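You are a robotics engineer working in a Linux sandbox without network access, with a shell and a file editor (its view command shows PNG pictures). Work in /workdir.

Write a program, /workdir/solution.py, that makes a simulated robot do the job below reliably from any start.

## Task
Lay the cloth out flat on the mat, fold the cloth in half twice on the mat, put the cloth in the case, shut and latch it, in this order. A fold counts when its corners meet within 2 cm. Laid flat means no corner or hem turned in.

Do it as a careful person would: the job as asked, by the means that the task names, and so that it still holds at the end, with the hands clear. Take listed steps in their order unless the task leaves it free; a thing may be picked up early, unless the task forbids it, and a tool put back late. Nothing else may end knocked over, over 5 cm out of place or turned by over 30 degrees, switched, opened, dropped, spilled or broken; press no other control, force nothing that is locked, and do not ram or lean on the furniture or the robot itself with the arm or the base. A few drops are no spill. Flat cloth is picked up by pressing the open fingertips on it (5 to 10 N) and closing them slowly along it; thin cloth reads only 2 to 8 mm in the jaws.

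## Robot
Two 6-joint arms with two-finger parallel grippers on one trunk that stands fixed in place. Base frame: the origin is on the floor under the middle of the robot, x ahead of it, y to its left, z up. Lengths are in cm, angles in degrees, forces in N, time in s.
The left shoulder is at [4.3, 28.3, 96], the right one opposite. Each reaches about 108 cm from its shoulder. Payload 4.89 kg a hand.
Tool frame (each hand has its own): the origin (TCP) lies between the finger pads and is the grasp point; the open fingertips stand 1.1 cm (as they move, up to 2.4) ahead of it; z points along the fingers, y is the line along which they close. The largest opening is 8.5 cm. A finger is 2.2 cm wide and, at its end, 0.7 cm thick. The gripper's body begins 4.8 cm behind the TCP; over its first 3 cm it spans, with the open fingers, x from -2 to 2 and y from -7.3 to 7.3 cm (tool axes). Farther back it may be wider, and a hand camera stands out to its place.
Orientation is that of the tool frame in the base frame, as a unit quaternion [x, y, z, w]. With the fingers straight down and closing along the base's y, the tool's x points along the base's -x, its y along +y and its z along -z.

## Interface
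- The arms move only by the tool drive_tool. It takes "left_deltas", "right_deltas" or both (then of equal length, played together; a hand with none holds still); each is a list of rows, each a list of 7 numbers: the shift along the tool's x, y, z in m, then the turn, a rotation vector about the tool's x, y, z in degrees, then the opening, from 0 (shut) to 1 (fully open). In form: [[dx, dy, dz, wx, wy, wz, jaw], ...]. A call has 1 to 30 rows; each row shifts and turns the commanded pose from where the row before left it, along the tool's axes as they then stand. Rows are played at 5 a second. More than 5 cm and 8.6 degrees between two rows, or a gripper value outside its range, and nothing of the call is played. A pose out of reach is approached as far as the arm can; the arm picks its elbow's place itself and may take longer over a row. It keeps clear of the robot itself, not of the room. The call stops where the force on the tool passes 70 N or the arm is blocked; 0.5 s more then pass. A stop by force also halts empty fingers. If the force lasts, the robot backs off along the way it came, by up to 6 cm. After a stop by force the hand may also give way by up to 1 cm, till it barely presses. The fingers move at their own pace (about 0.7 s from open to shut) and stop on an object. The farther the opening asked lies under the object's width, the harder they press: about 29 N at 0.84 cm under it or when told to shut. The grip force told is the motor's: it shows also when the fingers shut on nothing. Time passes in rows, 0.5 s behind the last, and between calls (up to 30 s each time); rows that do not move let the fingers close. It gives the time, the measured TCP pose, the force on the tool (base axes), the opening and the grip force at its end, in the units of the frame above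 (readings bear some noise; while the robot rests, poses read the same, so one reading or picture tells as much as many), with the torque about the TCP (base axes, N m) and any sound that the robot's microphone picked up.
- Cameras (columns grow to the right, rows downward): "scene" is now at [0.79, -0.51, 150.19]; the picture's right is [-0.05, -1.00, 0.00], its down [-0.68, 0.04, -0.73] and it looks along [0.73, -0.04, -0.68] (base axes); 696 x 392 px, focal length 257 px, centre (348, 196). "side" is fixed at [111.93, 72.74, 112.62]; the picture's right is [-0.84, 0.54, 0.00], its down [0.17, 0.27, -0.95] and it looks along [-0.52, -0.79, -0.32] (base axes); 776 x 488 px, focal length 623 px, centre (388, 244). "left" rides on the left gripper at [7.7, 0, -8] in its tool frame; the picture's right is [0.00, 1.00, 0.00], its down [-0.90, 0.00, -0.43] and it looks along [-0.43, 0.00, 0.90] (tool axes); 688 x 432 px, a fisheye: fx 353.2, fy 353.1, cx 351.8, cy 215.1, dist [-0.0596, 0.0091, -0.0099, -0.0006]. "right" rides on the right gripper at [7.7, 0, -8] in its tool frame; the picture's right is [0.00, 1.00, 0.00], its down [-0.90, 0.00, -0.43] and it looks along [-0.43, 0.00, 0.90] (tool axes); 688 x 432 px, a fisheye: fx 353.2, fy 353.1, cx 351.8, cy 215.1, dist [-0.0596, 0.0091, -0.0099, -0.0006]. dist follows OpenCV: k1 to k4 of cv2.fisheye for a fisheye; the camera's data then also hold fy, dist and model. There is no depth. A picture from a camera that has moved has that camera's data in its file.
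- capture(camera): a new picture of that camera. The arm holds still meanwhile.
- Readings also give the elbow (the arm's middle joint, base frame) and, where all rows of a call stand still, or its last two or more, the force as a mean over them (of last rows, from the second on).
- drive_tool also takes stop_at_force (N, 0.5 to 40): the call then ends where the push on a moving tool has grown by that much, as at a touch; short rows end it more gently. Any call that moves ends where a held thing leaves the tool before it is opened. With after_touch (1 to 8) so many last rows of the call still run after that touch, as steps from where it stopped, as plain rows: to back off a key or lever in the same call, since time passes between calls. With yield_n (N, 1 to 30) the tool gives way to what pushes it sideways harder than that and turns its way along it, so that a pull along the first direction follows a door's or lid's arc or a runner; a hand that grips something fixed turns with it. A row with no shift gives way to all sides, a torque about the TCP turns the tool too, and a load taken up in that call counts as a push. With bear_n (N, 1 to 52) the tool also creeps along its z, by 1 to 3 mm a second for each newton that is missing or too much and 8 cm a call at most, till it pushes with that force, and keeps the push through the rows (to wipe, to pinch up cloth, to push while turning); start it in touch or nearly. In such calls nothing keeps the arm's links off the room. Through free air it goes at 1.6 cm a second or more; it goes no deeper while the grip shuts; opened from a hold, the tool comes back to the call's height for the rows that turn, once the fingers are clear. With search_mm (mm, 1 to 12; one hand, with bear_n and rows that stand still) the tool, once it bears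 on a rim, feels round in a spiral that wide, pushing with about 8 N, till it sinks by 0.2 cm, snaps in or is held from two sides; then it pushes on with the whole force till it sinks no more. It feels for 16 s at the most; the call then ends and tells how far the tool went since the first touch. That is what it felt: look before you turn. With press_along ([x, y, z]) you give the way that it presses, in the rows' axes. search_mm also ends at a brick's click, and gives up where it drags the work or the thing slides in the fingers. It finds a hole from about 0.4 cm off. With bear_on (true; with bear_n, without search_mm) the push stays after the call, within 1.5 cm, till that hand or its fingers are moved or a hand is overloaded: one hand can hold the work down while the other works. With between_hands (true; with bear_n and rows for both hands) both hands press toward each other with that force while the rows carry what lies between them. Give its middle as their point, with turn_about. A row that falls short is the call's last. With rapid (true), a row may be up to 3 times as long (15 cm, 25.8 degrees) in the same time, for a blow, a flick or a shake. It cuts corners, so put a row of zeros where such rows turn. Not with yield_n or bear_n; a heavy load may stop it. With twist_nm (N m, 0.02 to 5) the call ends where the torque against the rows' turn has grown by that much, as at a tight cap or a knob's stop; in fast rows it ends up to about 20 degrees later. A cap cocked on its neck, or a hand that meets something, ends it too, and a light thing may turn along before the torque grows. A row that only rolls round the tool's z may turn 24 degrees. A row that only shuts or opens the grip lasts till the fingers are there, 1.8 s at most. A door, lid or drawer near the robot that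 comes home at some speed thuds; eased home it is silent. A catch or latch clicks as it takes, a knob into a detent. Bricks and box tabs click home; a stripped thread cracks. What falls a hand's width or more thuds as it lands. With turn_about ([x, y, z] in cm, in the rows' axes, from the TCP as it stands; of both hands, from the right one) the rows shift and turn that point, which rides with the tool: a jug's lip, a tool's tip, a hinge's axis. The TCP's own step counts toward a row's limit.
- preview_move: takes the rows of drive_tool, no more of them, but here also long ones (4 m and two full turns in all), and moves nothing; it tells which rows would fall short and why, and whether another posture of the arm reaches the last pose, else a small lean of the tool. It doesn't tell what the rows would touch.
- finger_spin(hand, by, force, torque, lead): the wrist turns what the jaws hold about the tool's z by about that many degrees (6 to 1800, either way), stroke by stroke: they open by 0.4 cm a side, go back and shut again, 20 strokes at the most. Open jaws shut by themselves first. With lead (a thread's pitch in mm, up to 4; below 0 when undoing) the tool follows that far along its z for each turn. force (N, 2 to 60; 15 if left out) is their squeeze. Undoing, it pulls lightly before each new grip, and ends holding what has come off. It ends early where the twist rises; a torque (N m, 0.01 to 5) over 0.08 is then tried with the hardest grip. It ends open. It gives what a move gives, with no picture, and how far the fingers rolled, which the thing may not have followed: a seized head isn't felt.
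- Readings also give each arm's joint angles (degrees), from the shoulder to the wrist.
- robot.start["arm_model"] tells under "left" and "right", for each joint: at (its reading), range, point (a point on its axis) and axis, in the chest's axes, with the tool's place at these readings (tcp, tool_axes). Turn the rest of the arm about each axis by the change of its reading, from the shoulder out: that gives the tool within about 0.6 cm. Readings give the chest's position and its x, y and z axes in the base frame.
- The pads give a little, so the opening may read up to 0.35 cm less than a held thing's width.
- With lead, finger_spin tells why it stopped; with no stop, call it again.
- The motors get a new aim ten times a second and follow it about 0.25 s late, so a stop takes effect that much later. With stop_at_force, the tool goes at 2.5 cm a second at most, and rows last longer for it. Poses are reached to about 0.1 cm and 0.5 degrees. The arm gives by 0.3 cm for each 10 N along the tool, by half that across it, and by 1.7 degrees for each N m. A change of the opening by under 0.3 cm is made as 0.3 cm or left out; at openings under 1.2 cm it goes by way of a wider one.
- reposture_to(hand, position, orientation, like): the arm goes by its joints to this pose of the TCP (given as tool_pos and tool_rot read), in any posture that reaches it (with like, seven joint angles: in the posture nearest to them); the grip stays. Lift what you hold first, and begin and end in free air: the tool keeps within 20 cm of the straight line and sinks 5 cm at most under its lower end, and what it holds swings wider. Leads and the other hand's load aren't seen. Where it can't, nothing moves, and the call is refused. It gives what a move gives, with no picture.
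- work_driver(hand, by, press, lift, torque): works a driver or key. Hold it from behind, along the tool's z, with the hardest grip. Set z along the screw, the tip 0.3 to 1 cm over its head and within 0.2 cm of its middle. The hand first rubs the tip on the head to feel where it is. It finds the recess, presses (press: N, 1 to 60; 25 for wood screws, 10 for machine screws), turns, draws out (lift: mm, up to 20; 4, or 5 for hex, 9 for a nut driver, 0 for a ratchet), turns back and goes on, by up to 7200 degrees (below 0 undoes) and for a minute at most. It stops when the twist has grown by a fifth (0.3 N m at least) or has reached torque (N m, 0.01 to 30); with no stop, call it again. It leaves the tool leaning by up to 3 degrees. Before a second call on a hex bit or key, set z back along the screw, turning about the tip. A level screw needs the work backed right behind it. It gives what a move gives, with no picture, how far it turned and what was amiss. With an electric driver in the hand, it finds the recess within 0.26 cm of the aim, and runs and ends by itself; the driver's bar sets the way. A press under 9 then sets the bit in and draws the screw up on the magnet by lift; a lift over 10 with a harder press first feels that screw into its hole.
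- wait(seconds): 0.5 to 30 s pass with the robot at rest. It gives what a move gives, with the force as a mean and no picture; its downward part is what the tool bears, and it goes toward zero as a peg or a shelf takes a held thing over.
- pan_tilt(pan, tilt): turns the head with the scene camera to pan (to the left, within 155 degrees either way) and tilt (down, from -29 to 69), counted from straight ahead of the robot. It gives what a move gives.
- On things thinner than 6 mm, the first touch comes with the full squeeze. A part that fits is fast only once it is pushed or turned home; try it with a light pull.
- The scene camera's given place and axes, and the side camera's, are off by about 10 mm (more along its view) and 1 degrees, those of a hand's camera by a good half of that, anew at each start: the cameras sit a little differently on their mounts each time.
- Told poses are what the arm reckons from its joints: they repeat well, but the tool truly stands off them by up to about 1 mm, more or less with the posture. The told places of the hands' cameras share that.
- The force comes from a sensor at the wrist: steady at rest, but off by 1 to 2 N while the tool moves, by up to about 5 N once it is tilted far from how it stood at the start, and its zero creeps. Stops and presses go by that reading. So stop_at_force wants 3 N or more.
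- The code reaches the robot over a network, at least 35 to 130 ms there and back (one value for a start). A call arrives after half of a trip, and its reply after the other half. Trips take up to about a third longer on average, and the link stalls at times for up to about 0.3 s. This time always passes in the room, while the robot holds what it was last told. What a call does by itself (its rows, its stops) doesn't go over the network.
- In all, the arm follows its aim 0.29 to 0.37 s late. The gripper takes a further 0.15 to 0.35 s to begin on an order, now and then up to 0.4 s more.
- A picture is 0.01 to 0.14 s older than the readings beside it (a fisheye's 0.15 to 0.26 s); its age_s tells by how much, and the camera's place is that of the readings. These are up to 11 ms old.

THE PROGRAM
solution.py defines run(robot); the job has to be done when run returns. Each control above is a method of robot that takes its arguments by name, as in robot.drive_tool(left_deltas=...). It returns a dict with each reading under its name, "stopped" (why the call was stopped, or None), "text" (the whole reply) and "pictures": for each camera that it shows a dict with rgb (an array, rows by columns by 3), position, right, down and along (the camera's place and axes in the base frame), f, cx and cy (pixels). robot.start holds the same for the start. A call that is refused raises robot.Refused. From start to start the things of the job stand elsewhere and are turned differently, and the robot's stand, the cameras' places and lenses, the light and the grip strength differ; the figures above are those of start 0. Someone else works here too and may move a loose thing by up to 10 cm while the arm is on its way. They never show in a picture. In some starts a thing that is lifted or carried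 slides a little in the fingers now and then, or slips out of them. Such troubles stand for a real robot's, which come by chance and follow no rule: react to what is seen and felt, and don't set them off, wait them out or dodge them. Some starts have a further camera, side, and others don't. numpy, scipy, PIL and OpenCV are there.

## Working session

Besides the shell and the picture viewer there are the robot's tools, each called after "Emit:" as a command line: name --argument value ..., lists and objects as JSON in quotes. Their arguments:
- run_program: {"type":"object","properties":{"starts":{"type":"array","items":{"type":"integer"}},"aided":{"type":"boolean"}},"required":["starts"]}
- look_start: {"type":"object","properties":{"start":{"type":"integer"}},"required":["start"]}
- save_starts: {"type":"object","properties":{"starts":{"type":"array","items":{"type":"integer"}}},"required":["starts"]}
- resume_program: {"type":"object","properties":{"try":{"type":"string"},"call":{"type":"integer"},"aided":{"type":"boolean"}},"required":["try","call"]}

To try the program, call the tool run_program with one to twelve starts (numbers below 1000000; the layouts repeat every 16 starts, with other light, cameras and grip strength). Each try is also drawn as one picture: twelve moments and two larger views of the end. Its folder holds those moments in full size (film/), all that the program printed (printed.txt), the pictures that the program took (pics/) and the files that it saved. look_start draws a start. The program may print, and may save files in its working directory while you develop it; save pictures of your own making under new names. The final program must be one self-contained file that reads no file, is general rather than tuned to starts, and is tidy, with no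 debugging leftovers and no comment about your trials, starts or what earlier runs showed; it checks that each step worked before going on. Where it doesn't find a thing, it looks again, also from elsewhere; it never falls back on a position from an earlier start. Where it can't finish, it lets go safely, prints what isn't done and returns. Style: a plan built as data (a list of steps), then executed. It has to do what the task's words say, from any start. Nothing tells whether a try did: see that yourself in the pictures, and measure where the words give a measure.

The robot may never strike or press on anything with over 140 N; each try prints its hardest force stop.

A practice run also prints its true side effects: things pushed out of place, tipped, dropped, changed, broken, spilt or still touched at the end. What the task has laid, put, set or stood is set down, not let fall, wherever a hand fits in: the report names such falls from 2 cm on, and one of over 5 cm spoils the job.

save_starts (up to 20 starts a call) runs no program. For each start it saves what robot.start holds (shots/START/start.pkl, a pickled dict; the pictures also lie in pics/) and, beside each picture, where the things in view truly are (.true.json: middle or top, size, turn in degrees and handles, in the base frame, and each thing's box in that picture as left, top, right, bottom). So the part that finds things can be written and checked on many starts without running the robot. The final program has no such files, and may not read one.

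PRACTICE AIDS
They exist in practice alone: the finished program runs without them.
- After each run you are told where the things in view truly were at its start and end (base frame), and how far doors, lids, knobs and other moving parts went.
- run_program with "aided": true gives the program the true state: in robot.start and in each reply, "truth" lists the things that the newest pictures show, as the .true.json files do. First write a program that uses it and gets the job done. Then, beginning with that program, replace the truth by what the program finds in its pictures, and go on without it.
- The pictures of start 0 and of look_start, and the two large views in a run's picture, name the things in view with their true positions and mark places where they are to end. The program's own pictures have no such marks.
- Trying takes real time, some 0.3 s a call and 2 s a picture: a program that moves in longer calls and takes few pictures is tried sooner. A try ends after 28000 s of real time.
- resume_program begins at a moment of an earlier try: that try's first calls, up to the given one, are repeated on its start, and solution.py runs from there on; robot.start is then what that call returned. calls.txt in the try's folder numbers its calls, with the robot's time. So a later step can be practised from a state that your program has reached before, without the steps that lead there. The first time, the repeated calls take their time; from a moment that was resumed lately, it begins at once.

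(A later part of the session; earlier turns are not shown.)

```bash
cd /workdir/dev && cat p3_vision.py p4_survey.py
```

```text
# ---------------------------------------------------------------- pictures

UNSEEN, OTHER_THING, TABLE, MAT, YELLOW, TEAL = range(6)


def chroma(rgb):
    """Red and blue against green as log ratios, and the brightness."""
    light = cv2.GaussianBlur(np.asarray(rgb, np.float32), (0, 0), 0.8) + 6
    ratios = np.log(light[..., ::2] / light[..., 1:2])
    return ratios, light.max(axis=2)


def colour_cast(view):
    """How a camera tints the brown table top."""
    ratios, brightness = chroma(view.picture["rgb"])
    top = Grid((92, 0), (56, 100), 1.0)
    samples = view.from_above(top, TABLE_GUESS, ratios)[view.from_above(top, TABLE_GUESS, brightness) > 35]
    samples = samples[(samples[:, 1] > -0.6) & (samples[:, 0] - samples[:, 1] > 0.1) & (samples[:, 0] > -0.1)]
    if len(samples) < 300:
        return None
    centre = np.median(samples, axis=0)
    for _ in range(3):
        gaps = np.linalg.norm(samples - centre, axis=1)
        centre = np.median(samples[gaps <= np.median(gaps)], axis=0)
    return centre - (0.19, -0.23)


def classify(rgb, cast):
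    ratios, brightness = chroma(rgb)
    red, blue = np.moveaxis(ratios - cast, 2, 0)
    kinds = np.full(red.shape, OTHER_THING, np.uint8)
    lit = brightness > 28
    kinds[lit & (red - blue > 0.18) & (red > 0.06)] = TABLE
    kinds[lit & (blue - red > 0.12) & (blue > 0.06)] = MAT
    kinds[lit & (red < -0.42) & (blue < 0.14)] = TEAL
    kinds[lit & (blue < -0.45) & (red > -0.15) & (red < 0.1 - 0.45 * blue)] = YELLOW
    kinds[(kinds == TABLE) & ~thick(kinds == TABLE, 3)] = OTHER_THING    # streaks of sheen on the cloth
    return kinds


def grown(mask, cells):
    disc = cv2.getStructuringElement(cv2.MORPH_ELLIPSE, (2 * cells + 1,) * 2)
    return cv2.dilate(mask.astype(np.uint8), disc) > 0


def thick(mask, cells):
    """The mask without its thin streaks."""
    return grown(~grown(~mask, cells), cells)


def largest_patch(mask):
    count, labels, stats, _ = cv2.connectedComponentsWithStats(mask.astype(np.uint8))
    if count < 2:
        return np.zeros(mask.shape, bool)
    return labels == 1 + np.argmax(stats[1:, cv2.CC_STAT_AREA])


def outline(mask):
    """The outer boundary of the largest patch, as (row, column) pairs."""
    contours, _ = cv2.findContours(mask.astype(np.uint8), cv2.RETR_EXTERNAL, cv2.CHAIN_APPROX_NONE)
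    if not contours:
        return np.zeros((0, 2), int)
    return max(contours, key=cv2.contourArea)[:, 0, ::-1]


class Grid:
    """A window of square cells on the table; rows run along x and columns along y."""

    def __init__(self, centre, size, cell):
        self.cell = cell
        self.origin = np.asarray(centre[:2]) - np.asarray(size) / 2
        shape = np.round(np.broadcast_to(size, 2) / cell).astype(int)
        self.points = self.place(np.moveaxis(np.indices(shape), 0, 2))

    def place(self, cells):
        return self.origin + np.asarray(cells) * self.cell


class View:
    """A picture, with the kind of thing in each pixel and the camera's corrected place."""

    def __init__(self, camera, picture, tool_axes=None):
        self.camera, self.picture, self.tool_axes = camera, picture, tool_axes
        self.kinds = None
        self.focal = np.array([picture["f"], picture.get("fy", picture["f"])])
        self.middle = np.array([picture["cx"], picture["cy"]])
        self.fisheye = np.array(picture["dist"]) if picture.get("model") == "fisheye" else None
        self.mount(np.zeros(6))

    def mount(self, error):
        """Correct for a hand camera's shift and turn on its mount."""
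        self.position = np.array(self.picture["position"], float)
        self.axes = np.column_stack([self.picture[name] for name in ("right", "down", "along")])
        if self.tool_axes is not None:
            self.position += self.tool_axes @ error[:3]
            self.axes = self.axes @ Rotation.from_rotvec(error[3:], degrees=True).as_matrix()

    def pixels(self, points):
        local = (points - self.position) @ self.axes
        radius = np.maximum(np.linalg.norm(local[..., :2], axis=-1), 1e-9)
        angle = np.minimum(np.arctan2(radius, local[..., 2]), 1.25)
        if self.fisheye is None:
            reach = np.tan(angle)
        else:
            reach = angle * np.polyval([*self.fisheye[::-1], 1], angle ** 2)
        return self.middle + self.focal * local[..., :2] * (reach / radius)[..., None]

    def rays(self, pixels):
        flat = (np.asarray(pixels, float) - self.middle) / self.focal
        if self.fisheye is not None:
            flat = cv2.fisheye.undistortPoints(flat[None], np.eye(3), self.fisheye)[0]
        return np.column_stack([flat, np.ones(len(flat))]) @ self.axes.T

    def shadow(self, rays, z):
        """Where rays from the camera meet the level z."""
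        return self.position[:2] + rays[:, :2] * ((z - self.position[2]) / rays[:, 2])[:, None]

    def from_above(self, grid, z, layer=None):
        """What the camera sees in each cell of a grid at level z."""
        points = np.dstack([grid.points, np.full(grid.points.shape[:2], z)])
        where = self.pixels(points).astype(np.float32)
        return cv2.remap(self.kinds if layer is None else layer, where, None, cv2.INTER_NEAREST)


class Eyes:
    """The cameras, with what has been learnt of their tint and their mounts."""

    def __init__(self, robot, hands):
        self.robot, self.hands = robot, hands
        self.cast = {}
        self.error = {camera: np.zeros(6) for camera in (*HANDS, "scene")}

    def look(self, *cameras):
        self.hands.wait()
        views = []
        for camera in cameras:
            picture = self.robot.capture(camera=camera)["pictures"][camera]
            view = View(camera, picture, self.hands.frame(camera)[1] if camera in HANDS else None)
            view.mount(self.error[camera])
            if self.cast.get(camera) is None:
                self.cast[camera] = colour_cast(view)
            view.kinds = classify(picture["rgb"], 0 if self.cast[camera] is None else self.cast[camera])
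            DBG.view(view)  #DBG
            views.append(view)
        return views


# ---------------------------------------------------------------- the mat

@dataclass
class Mat:
    centre: np.ndarray
    yaw: float
    size: np.ndarray
    z: float

    def local(self, points):
        ahead = heading(self.yaw)
        return (points - self.centre) @ np.column_stack([ahead, across(ahead)])

    def place(self, x, y):
        ahead = heading(self.yaw)
        return self.centre + x * ahead + y * across(ahead)

    def overhang(self, points):
        return (np.abs(self.local(points)) - self.size / 2).max(axis=-1)


def spot_mat(view):
    """The mat's rough place in the head camera's picture, or None."""
    grid = Grid((88, 0), (70, 160), 0.5)
    blue = view.from_above(grid, TABLE_GUESS) == MAT
    blue = largest_patch(cv2.morphologyEx(blue.astype(np.uint8), cv2.MORPH_OPEN, np.ones((5, 5))))
    if blue.sum() * grid.cell ** 2 < 350:
        return None
    centre, size, yaw = cv2.minAreaRect(grid.points[blue].astype(np.float32))
    return Mat(np.array(centre), wrap(yaw, 90), np.full(2, max(size)), TABLE_GUESS)


def mat_edge_pixels(view, mat):
    """Pixels on the boundary between the mat and the bare table."""
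    ratios, _ = chroma(view.picture["rgb"])
    blueness = ratios[..., 1] - ratios[..., 0]
    is_mat, is_table = view.kinds == MAT, view.kinds == TABLE
    if not is_mat.any() or not is_table.any():
        return np.zeros((0, 2))
    level = (np.median(blueness[is_mat]) + np.median(blueness[is_table])) / 2
    bluer = blueness > level
    solid = [~grown(~mask, 2) for mask in (is_mat, is_table, view.kinds == OTHER_THING)]
    edge = bluer & grown(~bluer, 1) & grown(solid[0], 5) & grown(solid[1], 6)
    edge &= ~grown(solid[2] | (view.kinds >= YELLOW), 6)
    pixels = np.argwhere(edge)[::3, ::-1].astype(float)
    if len(pixels):
        pixels = pixels[np.abs(mat.overhang(view.shadow(view.rays(pixels), mat.z))) < 6]
    return pixels


def calibrate(views, mat):
    """Fit the mat and both hand cameras' mount errors to the mat's edges in many views."""
    edges = [(view, mat_edge_pixels(view, mat)) for view in views]
    edges = [(view, pixels) for view, pixels in edges if len(pixels) > 30]
    if any(sum(view.camera == hand for view, _ in edges) < 3 for hand in HANDS):
        raise Trouble("the mat's edges do not show in enough pictures")

    def unpack(values):
        return Mat(values[:2], values[2], values[3:5], mat.z), dict(zip(HANDS, values[5:].reshape(2, 6)))

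    def misfit(values):
        fitted, errors = unpack(values)
        gaps = [0.3 * values[5:]]
        for view, pixels in edges:
            view.mount(errors[view.camera])
            gaps.append(fitted.overhang(view.shadow(view.rays(pixels), mat.z)))
        return np.concatenate(gaps)

    values = np.concatenate([mat.centre, [mat.yaw], mat.size, np.zeros(12)])
    for scale in (1.0, 0.15):
        fit = least_squares(misfit, values, loss="cauchy", f_scale=scale, max_nfev=25)
        values = fit.x
    DBG.log("calib", np.round(values, 2), "med", np.round(np.median(np.abs(fit.fun)), 3), [len(p) for _, p in edges])  #DBG
    if np.median(np.abs(fit.fun)) > 0.2:
        raise Trouble("the pictures of the mat do not agree")
    return unpack(values)


# ---------------------------------------------------------------- the case

CASE_HALF = 9.3                # half the outer width of the square box
CASE_HEIGHT = 5.8
HINGE_BACK = 9.5               # hinge axis behind the box's middle
LID_LENGTH = 18.9
LID_OPEN = 112.0
LATCH_FRONT = 9.9              # latch pivot ahead of the box's middle
LATCH_HEIGHT = 3.8
LATCH_LENGTH = 2.5
LATCH_OPEN = 75.0


@dataclass
class Case:
    centre: np.ndarray
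    yaw: float                 # the way that its latch faces
    z: float
    lid: float = LID_OPEN

    def place(self, front, left=0.0, up=0.0):
        ahead = heading(self.yaw)
        return np.append(self.centre + front * ahead + left * across(ahead), self.z + up)

    def on_lid(self, out, left=0.0, above=0.0, angle=None):
        """A point so far out from the hinge and so far off the lid's outer face."""
        c, s = heading(self.lid if angle is None else angle)
        return self.place(out * c - above * s - HINGE_BACK, left, CASE_HEIGHT + out * s + above * c)

    def box_corners(self):
        return np.array([self.place(a * CASE_HALF, b * CASE_HALF, up)
                         for a in (-1, 1) for b in (-1, 1) for up in (0, CASE_HEIGHT)])

    def lid_corners(self, ceiling):
        """The corners of as much of the lid as lies under a given level."""
        length = min(LID_LENGTH, (ceiling - self.z - CASE_HEIGHT) / max(heading(self.lid)[1], 0.01))
        return np.array([self.on_lid(out, side * CASE_HALF, above)
                         for out in (0, length) for side in (-1, 1) for above in (0, 0.25)])

    def lid_surface(self):
        """Points all over the lid, to keep the arm clear of."""
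        return np.array([self.on_lid(out, left) for out in np.linspace(0, LID_LENGTH + 1, 9)
                         for left in np.linspace(-CASE_HALF, CASE_HALF, 9)])


def case_outline(view):
    """Rays to the case's outline, but for the stretches where something hides it."""
    teal = largest_patch(cv2.morphologyEx((view.kinds == TEAL).astype(np.uint8), cv2.MORPH_CLOSE, np.ones((7, 7))))
    cells = outline(teal)[::3]
    dark = np.asarray(view.picture["rgb"]).max(axis=2) < 62
    hidden = (view.kinds == YELLOW) | ~grown(~(dark & (view.kinds == OTHER_THING)), 2)
    hidden[[0, -1]] = hidden[:, [0, -1]] = True
    cells = cells[~grown(hidden, 7)[tuple(cells.T)]]
    rays = view.rays(cells[:, ::-1]) if len(cells) > 20 else np.zeros((0, 3))
    return rays[rays[:, 2] < -0.3 * np.linalg.norm(rays, axis=1)]


def case_misfit(case, outlines):
    """How far each point of the seen outlines lies from the outline that this case would have."""
    gaps = []
    for view, rays in outlines:
        parts = case.box_corners(), case.lid_corners(view.position[2] - 1)
        points = view.shadow(rays, case.z)
        gap = np.min([outside_hull(points, view.shadow(part - view.position, case.z)) for part in parts], axis=0)
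        gaps.append(gap * rays[:, 2] / np.linalg.norm(rays, axis=1))
    return np.concatenate(gaps)


def fit_case(views, guesses, free_lid=False):
    """The case whose outline suits the views best, and the share of outline that it explains."""
    outlines = [(view, case_outline(view)) for view in views]
    outlines = [(view, rays) for view, rays in outlines if len(rays) > 20]
    if not outlines:
        return guesses[0], 0.0

    def refine(guess, scale):
        def unpack(values):
            return replace(guess, centre=values[:2], yaw=values[2], lid=values[3] if free_lid else guess.lid)

        start = [*guess.centre, guess.yaw] + [guess.lid] * free_lid
        fit = least_squares(lambda values: case_misfit(unpack(values), outlines), start, loss="cauchy",
                            f_scale=scale, max_nfev=15, x_scale=[1, 1, 4, 4][:len(start)])
        return unpack(fit.x), float(np.mean(np.abs(fit.fun) < 0.5))

    return max((refine(refine(guess, 2.0)[0], 0.3) for guess in guesses), key=lambda result: result[1])


def spot_case(view, z):
    """The rough middle of the case in the head camera's picture, or None."""
    grid = Grid((88, 0), (70, 180), 0.5)
    teal = largest_patch(view.from_above(grid, z + CASE_HEIGHT / 2) == TEAL)
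    if teal.sum() * grid.cell ** 2 < 80:
        return None
    points = grid.points[teal]
    span = np.linalg.norm(points - view.position[:2], axis=1)
    return points[span < span.min() + 22].mean(axis=0)


# ---------------------------------------------------------------- the job

class Job:
    """The robot and what it knows of the table."""

    def __init__(self, robot):
        self.robot = robot
        self.hands = Hands(robot)
        self.eyes = Eyes(robot, self.hands)
        self.mat = None
        self.case = None
        self.home = None       # where the case belongs
        self.side = 27.0       # the cloth's side, measured anew once it lies flat
        self.shape = None      # the cloth as last seen, as long as it has not been touched
        self.layered = False   # whether it has been folded, so that its layers lie edge on edge

    @property
    def safe_z(self):
        """A height at which the fingertips pass over the open lid."""
        return (self.mat.z if self.mat else TABLE_GUESS) + 29

    def raised(self, hand_pose):
        """The upright pose at the safe height over a lower one."""
        return hand_pose if hand_pose[2] >= self.safe_z else pose(hand_pose, self.safe_z, hand_pose[3])

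    def rise(self, *hands):
        z = self.safe_z
        low = {hand: self.raised(self.hands.pose(hand)) for hand in hands if self.hands.pose(hand)[2] < z - 0.5}
        if low:
            self.hands.go(low)

    def travel(self, goals, openings=None):
        """Bring hands to their goals by way of the safe height."""
        routes = {hand: [self.raised(self.hands.pose(hand)), self.raised(goal), goal] for hand, goal in goals.items()}
        self.hands.go(routes, openings=openings)

    def rest_pose(self, hand):
        return pose((50, 47 * SIDE[hand]), self.safe_z + 6)

    def rest(self, *hands):
        away = [hand for hand in hands if distance(self.hands.pose(hand), self.rest_pose(hand)) > 2]
        if away:
            self.travel({hand: self.rest_pose(hand) for hand in away})

    def view_pose(self, point, height, yaw=0.0, lean=0.0):
        """A pose from which a point on the table shows in the part of the picture free of fingers."""
        back = (height + 10) * np.tan(np.radians(13 + lean)) - 7.7
        return pose(point - back * heading(yaw), self.mat.z + height, yaw, lean * heading(yaw))


def head_views(job):
    """Pictures of the head camera, each in another direction."""
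    for pan, tilt in ((0, 42), (-20, 45), (20, 45), (0, 55)):
        job.robot.pan_tilt(pan=pan, tilt=tilt)
        yield job.eyes.look("scene")[0]


def survey_mat(job):
    """Find the mat, feel its height and calibrate the hand cameras on it."""
    hands = job.hands
    job.rest(*HANDS)
    hands.set_opening(dict.fromkeys(HANDS, 0))
    hands.wait(1)
    hands.empty = {hand: hands.width(hand) for hand in HANDS}
    hands.set_opening(dict.fromkeys(HANDS, FULL_OPENING))
    job.mat = next(filter(None, map(spot_mat, head_views(job))), None)
    if job.mat is None:
        raise Trouble("the mat is nowhere to be seen")
    views = []
    for hand in HANDS:
        for height, yaw, lean in ((40, 0, 0), (33, -75, 12), (30, 45, -5), (29, -25, 25)):
            job.travel({hand: job.view_pose(job.mat.centre, height, yaw * SIDE[hand], lean)})
            views += job.eyes.look(hand)
        job.rest(hand)

    grid = Grid(job.mat.centre, 24, 0.5)
    bare = views[0].from_above(grid, job.mat.z) == MAT
    room = np.minimum(cv2.distanceTransform(bare.astype(np.uint8), cv2.DIST_L2, 3) * grid.cell, 6)
    room -= 0.1 * np.linalg.norm(grid.points - job.mat.place(-10, 8), axis=2)
    spot = grid.place(np.unravel_index(np.argmax(room), room.shape))
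    job.travel({"left": pose(spot, job.mat.z + 3)}, {"left": 1.5})
    if not hands.touch({"left": shifted(hands.pose("left"), z=-7)}):
        raise Trouble("the mat was not felt")
    job.mat.z = hands.pose("left")[2]
    job.travel({"left": job.rest_pose("left")}, {"left": FULL_OPENING})
    job.mat, errors = calibrate(views, job.mat)
    job.eyes.error.update(errors)


def find_case(job, free_lid=False):
    """Look at the case from two sides with the right hand's camera; search anew if it has gone."""
    def look_near(point):
        views = []
        for sideways, yaw in ((9, -25), (-7, 20)):
            job.travel({"right": job.view_pose(point + (0, sideways), 44, yaw, 4)}, {"right": FULL_OPENING})
            views += job.eyes.look("right")
        return views

    def places():
        if job.case:
            yield job.case.centre
        job.rest(*HANDS)
        for view in head_views(job):
            yield spot_case(view, job.mat.z)

    for point in places():
        if point is None:
            continue
        views = look_near(point)
        case, share = fit_case(views, [job.case], free_lid) if job.case else (None, 0)
        if share < 0.7:
            lids = (LID_OPEN, 50, 0) if free_lid else (LID_OPEN,)
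            guesses = [Case(point, yaw, job.mat.z - 0.1, lid) for yaw in range(0, 360, 45) for lid in lids]
            case, share = fit_case(views, guesses, free_lid)
        DBG.log("case", case, round(share, 2), "TRUE", DBG.truth.get("case"), DBG.truth.get("case lid", {}).get("now"))  #DBG
        if share > 0.6:
            job.case = case
            return views
    raise Trouble("the case is nowhere to be seen")
```

```bash
cd /workdir/dev && cat p5_shape.py p6_grips.py
```

```text
# ---------------------------------------------------------------- the cloth as it is seen

class Shape:
    """The cloth's silhouette at one level, as all given views agree on it."""

    def __init__(self, job, views, grid, z=None):
        self.grid, self.views = grid, views
        z = z or job.mat.z + 0.2
        kinds = np.array([view.from_above(grid, z) for view in views])
        for view, layer in zip(views, kinds):
            latch = job.case.place(LATCH_FRONT + 1.2, 0, LATCH_HEIGHT + 0.6)
            near = np.linalg.norm(grid.points - view.shadow(latch[None] - view.position, z), axis=2) < 3.8
            layer[near & (layer == YELLOW)] = UNSEEN
        kinds[(kinds == TABLE) & (job.mat.overhang(grid.points) < -1)] = OTHER_THING
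        bare = ((kinds == TABLE) | (kinds == MAT)).any(axis=0)
        yellow = (kinds == YELLOW).any(axis=0) & ~bare
        streak = int(np.ceil(0.4 / grid.cell))
        self.mask = largest_patch(~thick(~yellow, streak) & ~bare)
        self.hidden = thick(~bare & ~self.mask, streak)
        self.contour = grid.place(outline(self.mask))
        self.points = grid.points[self.mask]
        self.area = len(self.points) * grid.cell ** 2

    @property
    def middle(self):
        return self.points.mean(axis=0)

    def inward(self, point, radius=4.0):
        """From a point of the outline into the cloth."""
        return unit(self.points[np.linalg.norm(self.points - point, axis=1) < radius].mean(axis=0) - point)

    def angles(self, radius):
        """The angle that the cloth fills round each point of the outline."""
        cells = int(round(radius / self.grid.cell))
        disc = cv2.getStructuringElement(cv2.MORPH_ELLIPSE, (2 * cells + 1,) * 2).astype(np.float32)
        filled = cv2.filter2D((self.hidden | self.mask).astype(np.float32), -1, disc / disc.sum())
        return 360 * filled[tuple(outline(self.mask).T)]

    def tips(self):
        """The outline's jutting points, the sharpest first."""
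        if not self.area:
            return []
        score = self.angles(1.5) + self.angles(4.5)
        tips = []
        for index in np.argsort(score):
            if score[index] < 300 and all(distance(self.contour[index], tip) > 4 for tip in tips):
                tips.append(self.contour[index])
        return tips

    def tip_near(self, point, within):
        """The jutting point that is nearest to a given one, or None."""
        tips = [tip for tip in self.tips() if distance(tip, point) < within]
        return min(tips, key=lambda tip: distance(tip, point), default=None)

    def edge_near(self, point, inward):
        """Where a finger that passes the point on its way inward meets the cloth."""
        offsets = self.points - point
        depths = offsets[np.abs(offsets @ across(inward)) < 1.1] @ inward
        depths = depths[np.abs(depths) < 4]
        if not len(depths) or depths.min() < -3.8:
            raise Trouble("the cloth is no longer where it was")
        return point + depths.min() * inward

    def corner_near(self, point, *ways):
        """A corner near the point, from where the outline begins along two ways that lead into the cloth."""
        offsets = self.contour[np.linalg.norm(self.contour - point, axis=1) < 5] - point
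        if not len(offsets):
            raise Trouble("the cloth is no longer where it was")
        return point + sum(np.percentile(offsets @ way, 10) * way for way in ways)

    def squareness(self, corner):
        """How many degrees the outline round a corner is off a right angle."""
        index = np.argmin(np.linalg.norm(self.contour - corner, axis=1))
        return max(abs(self.angles(radius)[index] - 92) for radius in (2.0, 4.5))

    def box(self):
        """The corners of the smallest rectangle round the cloth: near left, far left, far right, near right."""
        centre, size, yaw = cv2.minAreaRect(self.contour.astype(np.float32))
        ahead = heading(wrap(yaw, 90))
        axes = np.array([ahead, across(ahead)])
        half = np.abs((self.contour - centre) @ axes.T).max(axis=0)
        return centre + np.array([(-1, 1), (1, 1), (1, -1), (-1, -1)]) * half @ axes

    def quad(self):
        """The points of the outline that reach farthest into the corners of its box."""
        box = self.box()
        diagonals = [unit(box[i] - box[i - 1]) + unit(box[i] - box[i - 3]) for i in range(4)]
        return np.array([self.contour[np.argmax(self.contour @ way)] for way in diagonals])

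    def corners(self):
        """Where straight lines along the four sides cross, in the order of the box."""
        box = self.box()
        lines = []
        for start, end in zip(box, np.roll(box, -1, axis=0)):
            along, length = unit(end - start), distance(start, end)
            way, out = (self.contour - start) @ along, (self.contour - start) @ across(along)
            own = (np.abs(way / length - 0.5) < 0.38) & (out > -4)
            slope, offset = np.polyfit(way[own], out[own], 1) if own.sum() > 5 else (0, 0)
            normal = across(along) - slope * along
            lines.append([*normal, normal @ start + offset])
        pairs = np.stack([lines, np.roll(lines, 1, axis=0)], axis=1)
        return np.linalg.solve(pairs[..., :2], pairs[..., 2:])[..., 0]

    def gaps(self, points):
        """How far each of the points is from the outline."""
        return np.array([np.linalg.norm(self.contour - point, axis=1).min() for point in points])


def side_lengths(corners):
    """The lengths of the left, far, right and near sides."""
    return np.linalg.norm(corners - np.roll(corners, -1, axis=0), axis=1)


def look_at_cloth(job, point, hands=HANDS):
    """The cloth's shape, seen from two sides by the hands that are free."""
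    views = []
    spots = {hand: [point + (-2, 13 * SIDE[hand])] for hand in hands}
    if len(hands) == 1:
        spots[hands[0]].append(point + (-4, 1 * SIDE[hands[0]]))
    for turn in range(3 - len(hands)):
        job.travel({hand: job.view_pose(spots[hand][turn], 36) for hand in hands}, dict.fromkeys(hands, FULL_OPENING))
        views += job.eyes.look(*hands)
    shape = Shape(job, views, Grid(point, (60, 76), 0.15))
    if shape.area < 50:
        raise Trouble("the cloth is not where it was")
    DBG.cloth("look"); DBG.log("area", round(shape.area))  #DBG
    DBG.top("look", Grid(shape.middle, 40, 0.12), job.mat.z, views, shape.tips(), [])  #DBG
    return shape


def current_shape(job):
    """The cloth's shape as last seen or, if that is out of date, found anew from the head camera on."""
    shape, job.shape = job.shape, None
    if shape:
        return shape
    job.rest(*HANDS)
    for view in head_views(job):
        rough = Shape(job, [view], Grid(job.mat.place(8, 0), (76, 130), 0.5))
        if rough.area > 40:
            return look_at_cloth(job, rough.middle, HANDS if abs(rough.middle[1]) < 25 else
                                 ["left" if rough.middle[1] > 0 else "right"])
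    raise Trouble("the cloth is nowhere to be seen")


def lies_flat(job, shape):
    """Whether the silhouette is a whole square on the mat, with no corner or hem turned in."""
    corners = shape.corners()
    sides = side_lengths(corners)
    diagonals = np.linalg.norm(corners[:2] - corners[2:], axis=1)
    DBG.log("flat?", sides, diagonals, "gaps", shape.gaps(corners), "hem", np.abs(outside_hull(shape.contour, corners)).max().round(2), "over", job.mat.overhang(shape.contour).max().round(1))  #DBG
    return (sides.min() > 0.8 * job.side and np.ptp(sides) < 1.2 and np.ptp(diagonals) < 2.0
            and shape.gaps(corners).max() < 0.8 and np.abs(outside_hull(shape.contour, corners)).max() < 0.9
            and job.mat.overhang(shape.contour).max() < 0)


def lies_folded(job, shape, folds):
    """Whether the silhouette is that of the square folded so often with its corners together."""
    corners = shape.corners()
    wanted = job.side / np.array([2, folds, 2, folds])
    excess = side_lengths(corners) - wanted
    DBG.log("folded?", folds, excess, "gaps", shape.gaps(corners), "out", outside_hull(shape.contour, corners).max().round(2))  #DBG
    return (-1.5 < excess.min() and excess.max() < 2.0 and shape.gaps(corners).max() < 1.5
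            and outside_hull(shape.contour, corners).max() < 1.3 and job.mat.overhang(shape.contour).max() < 0.5)


# ---------------------------------------------------------------- taking hold of the cloth

LAYER = 0.08                   # the cloth's thickness under a fingertip
CREASE_EXTRA = 0.0
SCOOP_DEPTH = 3.1              # how much of an edge is bent up into the jaws


class Grip:
    """How the fingers close on the lying cloth; they meet at a point, closing along a way.

    A pinch presses both fingertips on the cloth and takes its top layer alone.  A scoop sets
    one fingertip on the table outside an edge and slides it to the other, which waits on the
    cloth; the hand leans so that both touch, and all layers are bent up into the jaws.
    """

    def __init__(self, job, hand, point, way, width, layers=0):
        self.point, self.way, self.width, self.layers, self.z = point, way, width, layers, job.mat.z
        arm = job.hands.arm[hand]
        options = []
        for self.yaw in wrap(bearing(way) + np.array([90, -90])):
            self.lean = np.zeros(2)
            leans = [arm.within_reach(self.stance(opening), heading(self.yaw)) - self.stance(opening)
                     for opening in (width, 0)]
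            self.lean = max(leans, key=np.linalg.norm)[4:]
            if np.linalg.norm(self.lean) < 35 and arm.can_roll(self.stance(0)):
                options.append((abs(self.yaw + 60 * SIDE[hand]), self.yaw, self.lean))
        if not options:
            raise Trouble(f"the cloth is out of the {hand} hand's reach")
        _, self.yaw, self.lean = min(options, key=lambda option: option[0])

    @classmethod
    def scoop(cls, job, hand, edge, inward, layers=1):
        depth = SCOOP_DEPTH + (0.7 if layers > 2 else CREASE_EXTRA if layers > 1.5 else 0)
        return cls(job, hand, edge + depth * inward, inward, depth + 0.7, layers)

    def stance(self, opening):
        """The hand's pose while the jaws are so far open."""
        retreat = tip_retreat(opening)
        if not self.layers:
            return pose(self.point, self.z - retreat, self.yaw, self.lean)
        tilt = min(self.layers * LAYER / (opening + FINGER), np.radians(max(4, 2 * self.layers)))
        return pose(self.point - (opening / 2 - retreat * tilt) * self.way,
                    self.z - retreat + (opening / 2 + FINGER) * tilt, self.yaw,
                    self.lean + np.degrees(tilt) * self.way)


def look_closely(job, grips):
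    """Bring the hands over their grips; give the silhouette that each one sees there."""
    above = {hand: shifted(grip.stance(grip.width), z=10) for hand, grip in grips.items()}
    openings = dict.fromkeys(grips, 7.0)
    if all(distance(job.hands.pose(hand)[:2], above[hand][:2]) < 6 for hand in grips):
        job.hands.go(above, openings=openings)
    else:
        job.travel(above, openings)
    views = dict(zip(grips, job.eyes.look(*grips)))
    return {hand: Shape(job, [views[hand]], Grid(grips[hand].point, 20, 0.1)) for hand in grips}


def close_grips(job, grips):
    """Press the fingertips down and close them slowly; tell whether all hands hold the cloth."""
    hands = job.hands
    first = {hand: grip.stance(grip.width) for hand, grip in grips.items()}
    hands.go({hand: [shifted(step, z=3.5), shifted(step, z=0.7)] for hand, step in first.items()},
             openings={hand: grip.width for hand, grip in grips.items()})
    scooping = any(grip.layers for grip in grips.values())
    press = {"bear_n": 20 if scooping else 10, "bear_on": True}
    hands.play({hand: [hands.pose(hand)] * 8 for hand in grips}, **press)
    DBG.log("  landed", [(np.round(hands.pose(k)[2] - first[k][2], 2), hands.reading[k + "_ft_torque"]) for k in grips])  #DBG
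    shares = np.maximum(np.linspace(0.9, -0.3, 13), 0)
    tracks = {}
    for hand, grip in grips.items():
        sunk = hands.pose(hand)[2] - first[hand][2]
        sway = (0 if scooping else 0.06) * heading(grip.yaw)    # a row that stood still would wait for the jaws
        tracks[hand] = [shifted(grip.stance(share * grip.width), *(row % 2 * sway), z=sunk)
                        for row, share in enumerate(shares)]
    hands.play(tracks, {hand: shares * grip.width for hand, grip in grips.items()}, **press)
    hands.trace({hand: [shifted(hands.pose(hand), z=1.5)] for hand in grips}, 6)
    DBG.log("GRIP", [(k, g.layers, g.width, np.round(g.point, 1), hands.width(k), hands.holds(k)) for k, g in grips.items()])  #DBG
    return all(hands.width(hand) > hands.empty[hand] + 0.1 for hand in grips)


def put_back(job, grips):
    """Undo grips: open the fingers the way they closed, and lift them off."""
    shares = np.linspace(0, 1, 7)
    for hand, grip in grips.items():
        job.hands.go({hand: shifted(grip.stance(0), z=0.4)}, 8)
        press = {} if grip.layers else {"bear_n": 8}
        job.hands.play({hand: [shifted(grip.stance(share * grip.width), z=0.3) for share in shares]},
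                       {hand: shares * grip.width}, **press)
        job.hands.go({hand: shifted(job.hands.pose(hand), z=5)})


def clear_of_step(job, edge, inward):
    """Whether a scoop here stays clear of the mat's edge, which would stop the sliding finger."""
    corners = [edge + ahead * inward + aside * across(inward) for ahead in (-1.6, SCOOP_DEPTH) for aside in (-1.3, 1.3)]
    return len(set(job.mat.overhang(np.array(corners)) < 0)) == 1


def take_tip(job, hand, shape, tip, top_layer=False):
    """Take a jutting tip by a scoop or a pinch; after a miss, in another way."""
    def grip_at(tip, inward, inset):
        if inset is None and clear_of_step(job, tip, inward):
            return Grip.scoop(job, hand, tip, inward, 1.3)
        inset = inset or 2.8
        return Grip(job, hand, tip + inset * inward, across(inward), 1.35 * inset)

    inward = shape.inward(tip)
    for inset in (3.3, 4.2, None) if top_layer else (None, 3.3, 4.2):
        close = look_closely(job, {hand: grip_at(tip, inward, inset)})[hand]
        DBG.top("close", close.grid, job.mat.z, close.views, [tip] + close.tips(), [])  #DBG
        seen = close.tip_near(tip, 3.0)
        tip = close.edge_near(tip, inward) if seen is None else seen
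        if close_grips(job, {hand: grip_at(tip, inward, inset)}):
            return
    raise Trouble("the fingers did not get hold of the cloth")


def take_edges(job, edges, layers, inset=None):
    """Scoop up edges, given by a point and the way inward for each hand, where a close look shows them.

    With an inset, each hand takes its edge so far from the outer end.
    """
    def grips_at(edges):
        return {hand: Grip.scoop(job, hand, point, inward, layers) for hand, (point, inward) in edges.items()}

    seen = {}
    for hand, close in look_closely(job, grips_at(edges)).items():
        point, inward = edges[hand]
        outward = SIDE[hand] * across(inward)
        if inset:
            point = close.edge_near(point + 1.5 * inward + inset * outward, -outward) - 1.5 * inward - inset * outward
        point = close.edge_near(point, inward)
        DBG.log("  edge", hand, np.round(edges[hand][0], 1), np.round(point - edges[hand][0], 2))  #DBG
        if distance(point, edges[hand][0]) > 2:
            DBG.top("lost", close.grid, job.mat.z, close.views, [point], [])  #DBG
            raise Trouble("the cloth's edge is no longer there")
        seen[hand] = point, inward
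    grips = grips_at(seen)
    for _ in range(2):
        if close_grips(job, grips):
            return grips
        put_back(job, grips)
    raise Trouble("the fingers did not get hold of the cloth")


def carry(job, routes, speed=15.0):
    """Move the cloth, and make sure that it is still held."""
    job.hands.go(routes, speed)
    if not all(map(job.hands.holds, routes)):
        raise Rumpled("the cloth slipped out of the fingers")


def let_go(job, *hands):
    job.hands.set_opening(dict.fromkeys(hands, 3.0))
    job.hands.go({hand: shifted(job.hands.pose(hand), z=7) for hand in hands}, 10)


def slip_off(job, way, *hands):
    """Open the leaning hands a little and draw them off the laid edge, along a way."""
    job.hands.set_opening(dict.fromkeys(hands, 1.6))
    now = {hand: job.hands.pose(hand) for hand in hands}
    job.hands.go({hand: [shifted(step, *(4 * way), z=0.5), shifted(step, *(5 * way), z=5)]
                  for hand, step in now.items()}, 7)


def iron(job, edges, length=SCOOP_DEPTH + 0.4):
    """Pin the cloth behind each edge with one fingertip, and stroke the edge flat with the other."""
    hands = job.hands
    starts = {}
    for hand, (edge, inward) in edges.items():
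        yaw = bearing(inward) + 90
        yaw = hands.pose(hand)[3] + wrap(yaw - hands.pose(hand)[3], 180)
        starts[hand] = hands.arm[hand].within_reach(pose(edge + length * inward, job.mat.z, yaw), heading(yaw))
    hands.go({hand: [shifted(start, z=4), shifted(start, z=0.9)] for hand, start in starts.items()},
             openings=dict.fromkeys(edges, 0))
    hands.play({hand: [hands.pose(hand)] * 6 for hand in edges}, bear_n=7)
    openings = np.minimum(np.arange(1, 9) / 7, 1) * (length - 0.3)
    hands.play({hand: [shifted(hands.pose(hand), *(-opening / 2 * inward), z=-tip_retreat(opening))
                       for opening in openings] for hand, (_, inward) in edges.items()},
               dict.fromkeys(edges, openings), bear_n=7)
    hands.go({hand: shifted(hands.pose(hand), z=5) for hand in edges})


def abreast(job, stations, span):
    """Routes for both hands side by side, through stations (x, y, height, lean) over the mat."""
    mat = job.mat
    return {hand: [pose(mat.place(x, y + SIDE[hand] * span / 2), mat.z + height, mat.yaw - 90 * SIDE[hand],
                        lean * heading(mat.yaw)) for x, y, height, lean in stations] for hand in HANDS}


def hang_abreast(job, station, span):
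    """Lift the cloth by both hands and swing them side by side to a station."""
    now = {hand: job.hands.pose(hand) for hand in HANDS}
    goal = {hand: route[0] for hand, route in abreast(job, [station], span).items()}
    line = (now["left"] - now["right"])[:2]
    routes = {hand: [] for hand in HANDS}
    for share in np.linspace(0, 1, 6)[1:]:
        steps = {hand: now[hand] + share * (goal[hand] - now[hand]) for hand in HANDS}
        middle = (steps["left"] + steps["right"])[:2] / 2
        half = heading(bearing(line) + share * wrap(job.mat.yaw + 90 - bearing(line))) / 2
        half *= (1 - share) * np.linalg.norm(line) + share * span
        for hand, step in steps.items():
            z = now[hand][2] + min(2 * share, 1) * (goal[hand][2] - now[hand][2])
            routes[hand].append(pose(middle + SIDE[hand] * half, z, step[3], step[4:]))
    carry(job, routes, 14)


def hand_span(job):
    return distance(job.hands.pose("left")[:2], job.hands.pose("right")[:2])
```

```bash
cd /workdir/dev && cat p7_spread.py p8_fold.py
```

```text
# ---------------------------------------------------------------- laying the cloth out

MARGIN = 2.0                   # from the mat's near edge to the laid cloth
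HEM_INSET = 1.3                # from a corner to the middle of the finger that takes it
HELD = 2.5                     # how much of a scooped hem is usually in the jaws


def near_line(job):
    return MARGIN - job.mat.size[0] / 2


def trail_out(job):
    """Hang the cloth from the left hand and trail it toward the left; give its shape and far tip."""
    hands, mat = job.hands, job.mat
    start, end = mat.place(-7, -5), mat.place(-7, 31)
    carry(job, {"left": [at_height(hands.pose("left"), mat.z + 28), pose(start, mat.z + 37, -90)]}, 18)
    hands.wait()
    carry(job, {"left": [pose(start + (0, 4), mat.z + 31, -90), pose(end - (0, 8), mat.z + 4, -90),
                         pose(end, mat.z + 1.5, -90)]}, 13)
    shape = look_at_cloth(job, end - (0, 27), ["right"])
    return shape, shape.contour[np.argmax(np.linalg.norm(shape.contour - end, axis=1))]


def lay_away(job, longest, drop):
    """Hang the cloth taut between both hands and trail it onto the mat, away from the robot."""
    hands = job.hands
    start, y = near_line(job) - 4.5, np.clip(-job.mat.centre[1], -3, 3)
    hang_abreast(job, (start, y, drop + 2, 0), min(hand_span(job), longest - 4))
    pull = np.append(across(heading(job.mat.yaw)), np.zeros(4)) * (longest - hand_span(job)) / 2
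    hands.touch({hand: hands.pose(hand) + SIDE[hand] * pull for hand in HANDS}, 3.0)
    DBG.log("STRETCHED", round(hand_span(job), 1), hands.width("left"), hands.width("right")); DBG.photo(job)  #DBG
    end = near_line(job) + drop + 1
    carry(job, abreast(job, [(start + 3, y, drop - 4, 0), (end - 7, y, 4, 0), (end, y, 1.5, 0)], hand_span(job) - 0.5), 10)


def open_up(job, shape):
    """From a heap to a cloth that lies open, with a free hem toward the robot.

    Trailed from any point, the cloth's far tip is a corner.  Held at both and trailed again,
    it shows a neighbour of that corner nearest to the robot.
    """
    hands = job.hands
    tip = (shape.tips() or [shape.contour[0]])[0]
    job.rest("right")
    for _ in range(4):
        take_tip(job, "left", shape, tip, top_layer=job.layered)
        shape, tip = trail_out(job)
        DBG.log("LENGTH", round(distance(tip, hands.pose("left")[:2]), 1))  #DBG
        if distance(tip, hands.pose("left")[:2]) > 0.95 * job.side:
            break
        job.rest("right")
        let_go(job, "left")
    else:
        raise Trouble("no corner of the cloth came free")
    job.layered = False
    take_tip(job, "right", shape, tip)
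    lay_away(job, min(hand_span(job) + 4, 1.3 * job.side), 0.82 * job.side)
    let_go(job, "left")
    held = hands.pose("right")[:2]
    shape = look_at_cloth(job, held + (-10, 17), ["left"])
    if shape.area > 0.8 * job.side ** 2:
        let_go(job, "right")
        return
    take_tip(job, "left", shape, shape.contour[np.argmin(shape.contour[:, 0])], top_layer=True)
    lay_by_corners(job)


def lay_by_corners(job):
    lay_away(job, job.side - 2, job.side - 2)
    let_go(job, *HANDS)


def free_hem(job, shape):
    """The left and right ends of a straight, whole hem that faces the robot, or None."""
    for left, right in sorted(((a, b) for a in shape.tips() for b in shape.tips() if a[1] > b[1]),
                              key=lambda ends: ends[0][0] + ends[1][0]):
        along = unit(left - right)
        if abs(distance(left, right) - job.side) > 1.8 or along[1] < 0.6 or (shape.middle - left) @ across(along) > 0:
            continue
        bulge = shape.gaps(np.linspace(left, right, 20)).max()
        DBG.log("hem?", np.round(left, 1), np.round(right, 1), round(bulge, 1), round(shape.squareness(left)), round(shape.squareness(right)))  #DBG
        if bulge < 2.0 and max(shape.squareness(left), shape.squareness(right)) < 25:
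            return left, right
    return None


def hem_edges(left, right):
    """The places on a hem where the two hands take it, corners and all."""
    along = unit(left - right)
    return {"left": (left - HEM_INSET * along, -across(along)), "right": (right + HEM_INSET * along, -across(along))}


def lay_by_hem(job, edges):
    """Scoop up a hem with both hands and trail the cloth onto the mat, toward the robot."""
    mat = job.mat
    take_edges(job, edges, 1, HEM_INSET)
    span, hem = hand_span(job), near_line(job)
    hang_abreast(job, (hem + job.side + 3, 0, job.side + 1, 20), span)
    job.hands.wait()
    DBG.photo(job)  #DBG
    carry(job, abreast(job, [(hem + job.side - 6, 0, job.side - 6, 25), (hem + 9.5, 0, 4.5, 42),
                             (hem + HELD, 0, 1.4, 48)], span), 9)
    slip_off(job, -heading(mat.yaw), *HANDS)
    iron(job, {hand: (mat.place(hem, SIDE[hand] * span / 2), heading(mat.yaw)) for hand in HANDS})


def spread_cloth(job):
    """Lay the cloth out flat on the mat."""
    shape = current_shape(job)
    for _ in range(8):
        if lies_flat(job, shape):
            job.side, job.shape = side_lengths(shape.corners()).mean(), shape
            return
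        hem = free_hem(job, shape) if shape.area > 0.7 * job.side ** 2 else None
        if hem and all(clear_of_step(job, *edge) for edge in hem_edges(*hem).values()):
            lay_by_hem(job, hem_edges(*hem))
        elif shape.area > 0.7 * job.side ** 2:
            corners = shape.quad()
            take_tip(job, "left", shape, corners[0])
            take_tip(job, "right", shape, corners[3])
            lay_by_corners(job)
        else:
            open_up(job, shape)
        shape = look_at_cloth(job, job.mat.place(-3, 0))
    raise Trouble("the cloth would not lie flat")


# ---------------------------------------------------------------- folding and stowing

END_INSET = 1.4                # from the strip's open corner to the finger that takes its end
END_DEPTH = 2.6                # how far that finger reaches under the end


def fold_first(job):
    """Lift the near hem, trail half of the cloth onto the mat, and lay the held hem back on the free one."""
    hands, mat = job.hands, job.mat
    shape = current_shape(job)
    if not lies_flat(job, shape):
        raise Rumpled("the cloth no longer lies flat")
    corners = shape.corners()
    take_edges(job, hem_edges(corners[0], corners[3]), 1, HEM_INSET)
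    span, hem = hand_span(job), near_line(job)
    far = hem + job.side - 1.5
    hang_abreast(job, (hem + 10, 0, job.side + 1, 0), span)
    carry(job, abreast(job, [(hem - 5, 0, job.side + 0.5, -20)], span), 10)
    DBG.photo(job); DBG.cloth("hanging"); DBG.log("hand z", hands.pose("left")[2])  #DBG
    carry(job, abreast(job, [(hem - 3, 0, job.side - 1.5, -25), (hem + 9, 0, job.side - 6, -25), (far - 5, 0, 8, 0),
                             (far, 0, 5, 0)], span), 10)
    carry(job, abreast(job, [(hem + 19, 0, 8.5, 0), (hem + 13, 0, 9.5, 8)], span), 9)

    views = job.eyes.look(*HANDS)
    lower = Shape(job, views, Grid(mat.place(hem, 0), (14, 44), 0.1))
    ends = lower.quad()[[0, 3]]
    DBG.cloth("half laid"); DBG.log("ends", ends.ravel()); DBG.top("hemboth", lower.grid, mat.z + 0.2, views, ends)  #DBG
    if abs(distance(*ends) - job.side) > 1.8:
        raise Rumpled("the free hem does not lie straight")
    along, middle = unit(ends[0] - ends[1]), ends.mean(axis=0)
    inward = -across(along)
    edges = {hand: (middle + SIDE[hand] * span / 2 * along, inward) for hand in HANDS}
    dragged = job.side - 1.2 - (far - mat.local(ends)[:, 0])     # the more is held, the farther the free hem follows
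    held = dict(zip(HANDS, np.clip(dragged, 1.3, SCOOP_DEPTH + 0.3)))
    carry(job, {hand: [pose(edges[hand][0] + (held[hand] + back) * inward, mat.z + height,
                            bearing(inward) - 90 * SIDE[hand], lean * inward)
                       for back, height, lean in ((5, 6.5, 38), (1.3, 3.5, 48), (0.1, 1.5, 50))] for hand in HANDS}, 7)
    job.layered = True
    slip_off(job, -inward, *HANDS)
    DBG.photo(job); DBG.cloth("laid"); DBG.log("held", dragged)  #DBG
    iron(job, edges)
    job.shape = look_at_cloth(job, middle + job.side / 4 * inward)
    if not lies_folded(job, job.shape, 1):
        raise Rumpled("the first fold is not true")


def turning_hand(job):
    """The hand that makes the second fold, from its own end of the strip."""
    return "left" if job.mat.centre[1] > -2.5 else "right"


def strip_end(shape, hand):
    """The open corner at a hand's end of the strip, and the ways from there along the strip and to its crease."""
    corners = shape.corners()
    inward = SIDE[hand] * unit(corners[3] - corners[0])
    return corners[0 if hand == "left" else 3], inward, SIDE[hand] * across(inward)


def edge_pose(tip, inward, along, lean, slant, opening=0.0, roll=0.0):
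    """Jaws round a raised edge with the lower fingertip at a point; they lean inward and slant along the edge."""
    c, s = heading(lean)
    down, up, along = np.append(s * inward, -c), np.append(c * inward, s), np.append(along, 0)
    c, s = heading(slant)
    z, x = c * down + s * along, s * down - c * along
    c, s = heading(roll)
    up, x = c * up + s * x, c * x - s * up
    return pose_of(tip + opening / 2 * up + (tip_retreat(opening) - TIP) * z, np.column_stack([x, np.cross(z, x), z]))


def take_strip_end(job, shape, hand):
    """Take both layers at the strip's end, which the other hand raises by the crease; give the hand's slant."""
    hands, helper, z = job.hands, OTHER[hand], job.mat.z
    corner, inward, along = strip_end(shape, hand)
    edge = shape.corner_near(corner, inward, along) + END_INSET * along
    last = np.append(edge + (job.side - END_DEPTH) * inward, z + 1.5)
    slant = next((slant for slant in range(0, 40, 2)
                  if hands.arm[hand].slack(edge_pose(last, inward, along, -42, slant)) > 2.5), 40)

    def at(depth, height, opening, aside=0.0, roll=0.0):
        tip = np.append(edge + depth * inward + aside * along, z + height)
        return edge_pose(tip, inward, along, 45, slant, opening, roll)

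    job.travel({hand: at(-8, 8, 7)}, {hand: 7.0})
    crease = shape.edge_near(corner + job.side / 2 * along + 6 * inward, -along)
    inset = (crease - shape.edge_near(crease - 1.5 * along - 6 * inward, inward)) @ inward
    grip = take_edges(job, {helper: (crease, -along)}, 2, inset)[helper]

    DBG.cloth("scooped")  #DBG

    def raised(height):
        return pose(grip.point - 0.18 * height * along, z + height, grip.yaw, -max(25, np.linalg.norm(grip.lean)) * inward)

    entry = 8.0 - END_INSET
    hands.go({helper: raised(5), hand: at(-2.5, 1.1, 7, entry, 30)}, 10)
    hands.go({hand: at(END_DEPTH, 1.0, 7, entry, 30)}, 6)
    DBG.cloth("in")  #DBG
    hands.go({hand: at(END_DEPTH, 0.8, 7, entry - 1.5, 15), helper: pose(grip.point + 0.5 * along, z + 1.0, grip.yaw, raised(0)[4:])}, 5)
    hands.go({hand: at(END_DEPTH, 0.7, 5.5)}, 4, {hand: 5.5})
    DBG.photo(job, hand); DBG.cloth("slid")  #DBG
    shares = np.maximum(np.linspace(1, -0.4, 8), 0)
    hands.play({hand: [at(END_DEPTH, 0.7, 5.5 * share) for share in shares[:-1]]}, {hand: 5.5 * shares[1:]})
    DBG.photo(job, hand); DBG.cloth("shut"); DBG.log("END GRIP", hands.width(hand), "slant", slant)  #DBG
    hands.set_opening({helper: 2.5})
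    hands.go({helper: [shifted(raised(7), *(2 * inward)), shifted(raised(16), *(12 * inward))]})
    if hands.width(hand) < hands.empty[hand] + 0.14:
        slip_off(job, -inward, hand)
        raise Trouble("the fingers did not get both layers")
    carry(job, {hand: at(END_DEPTH, 2.0, 0)}, 6)
    return slant


def fold_second(job):
    """Take one end of the strip and turn it over onto the other end, like a page."""
    hands, hand = job.hands, turning_hand(job)
    shape = current_shape(job)
    if not lies_folded(job, shape, 1):
        raise Rumpled("the cloth no longer lies folded")
    length = side_lengths(shape.corners())[3]
    slant = take_strip_end(job, shape, hand)
    start = hands.pose(hand)[:2]
    shape = look_at_cloth(job, shape.middle, [OTHER[hand]])
    corner, back, along = strip_end(shape, OTHER[hand])
    corner = shape.corner_near(corner, back, along)
    DBG.log("held", round(length - (start - corner) @ back, 2), "inset", round((start - shape.edge_near(start - 3 * back - END_INSET * along, along)) @ along, 2), corner, length, start)  #DBG
    if abs(length - END_DEPTH - (start - corner) @ back) > 2.5:
        raise Rumpled("the strip does not lie straight")
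    job.rest(OTHER[hand])
    goal = corner + (END_INSET + 0.85) * along + (END_DEPTH + 0.65) * back
    stations = ((0.04, 4, 32), (0.25, 8.5, 10), (0.52, 9.5, -12), (0.76, 6.5, -30), (0.94, 3.5, -40), (1, 1.8, -42))
    carry(job, {hand: [edge_pose(np.append(start + share * (goal - start), job.mat.z + height), -back, along, lean, slant)
                       for share, height, lean in stations]}, 7)
    DBG.photo(job, hand); DBG.cloth("over"); DBG.log("goal", goal, hands.pose(hand), hands.force(hand))  #DBG
    slip_off(job, -back, hand)
    DBG.photo(job, hand); DBG.photo(job); DBG.cloth("laid")  #DBG
    job.shape = look_at_cloth(job, corner + job.side / 4 * (back + along), [hand])
    if not lies_folded(job, job.shape, 2):
        raise Rumpled("the second fold is not true")


def stow_cloth(job):
    """Scoop up the folded cloth by its last crease and trail it over a side wall into the case."""
    hands = job.hands
    shape = current_shape(job)
    if not lies_folded(job, shape, 2):
        raise Rumpled("the cloth no longer lies folded")
    corner, inward, along = strip_end(shape, turning_hand(job))
    crease = shape.edge_near(corner + job.side / 4 * along, inward)
    job.rest("left")
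    find_case(job)
    case = job.case
    grip = take_edges(job, {"right": (crease, inward)}, 4)["right"]
    DBG.cloth("scooped"); DBG.photo(job, "right")  #DBG
    yaw = wrap(case.yaw - 180)
    tail = heading(bearing(inward) + yaw - grip.yaw)
    drop = job.side / 2 - HELD

    def inside(back, height, lean=0.0):
        return pose(case.centre + back * tail, case.z + 0.4 + height, yaw, lean * tail)

    carry(job, {"right": [pose(grip.point + ahead * inward, job.mat.z + height, grip.yaw)
                          for ahead, height in ((1, 4), (4, drop - 1), (5, drop + 3))]}, 8)
    DBG.cloth("hanging"); DBG.photo(job)  #DBG
    entry = inside(CASE_HALF + 3, drop + 3, 10)
    carry(job, {"right": [at_height(hands.pose("right"), job.safe_z - 6), at_height(entry, job.safe_z - 6)]}, 15)
    check_case_in_place(job)
    end = HELD - job.side / 4 + 0.5
    carry(job, {"right": [entry, inside(5, 9.5, 20), inside(end + 2, 6, 22), inside(end, 2.0, 20)]}, 7)
    DBG.photo(job); DBG.cloth("set down")  #DBG
    hands.set_opening({"right": 2.0})
    hands.go({"right": [inside(end - 1.5, 6, 20), inside(end - 1.5, 11, 10)]}, 7)
    DBG.photo(job)  #DBG
    job.travel({"right": job.view_pose(case.centre, 30, yaw)}, {"right": FULL_OPENING})
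    shape = Shape(job, job.eyes.look("right"), Grid(case.centre, 30, 0.15), case.z + 1.0)
    DBG.cloth("stowed"); DBG.top("stowed", shape.grid, case.z + 1, shape.views, [], [case.box_corners()[[0, 2, 6, 4]]]); DBG.log("in case", shape.area, side_lengths(shape.corners()), outside_hull(shape.contour, case.box_corners()[:, :2]).max())  #DBG
    if shape.area < 0.15 * job.side ** 2 or outside_hull(shape.contour, case.box_corners()[:, :2]).max() > 0.5:
        raise Rumpled("the cloth does not lie in the case")
```

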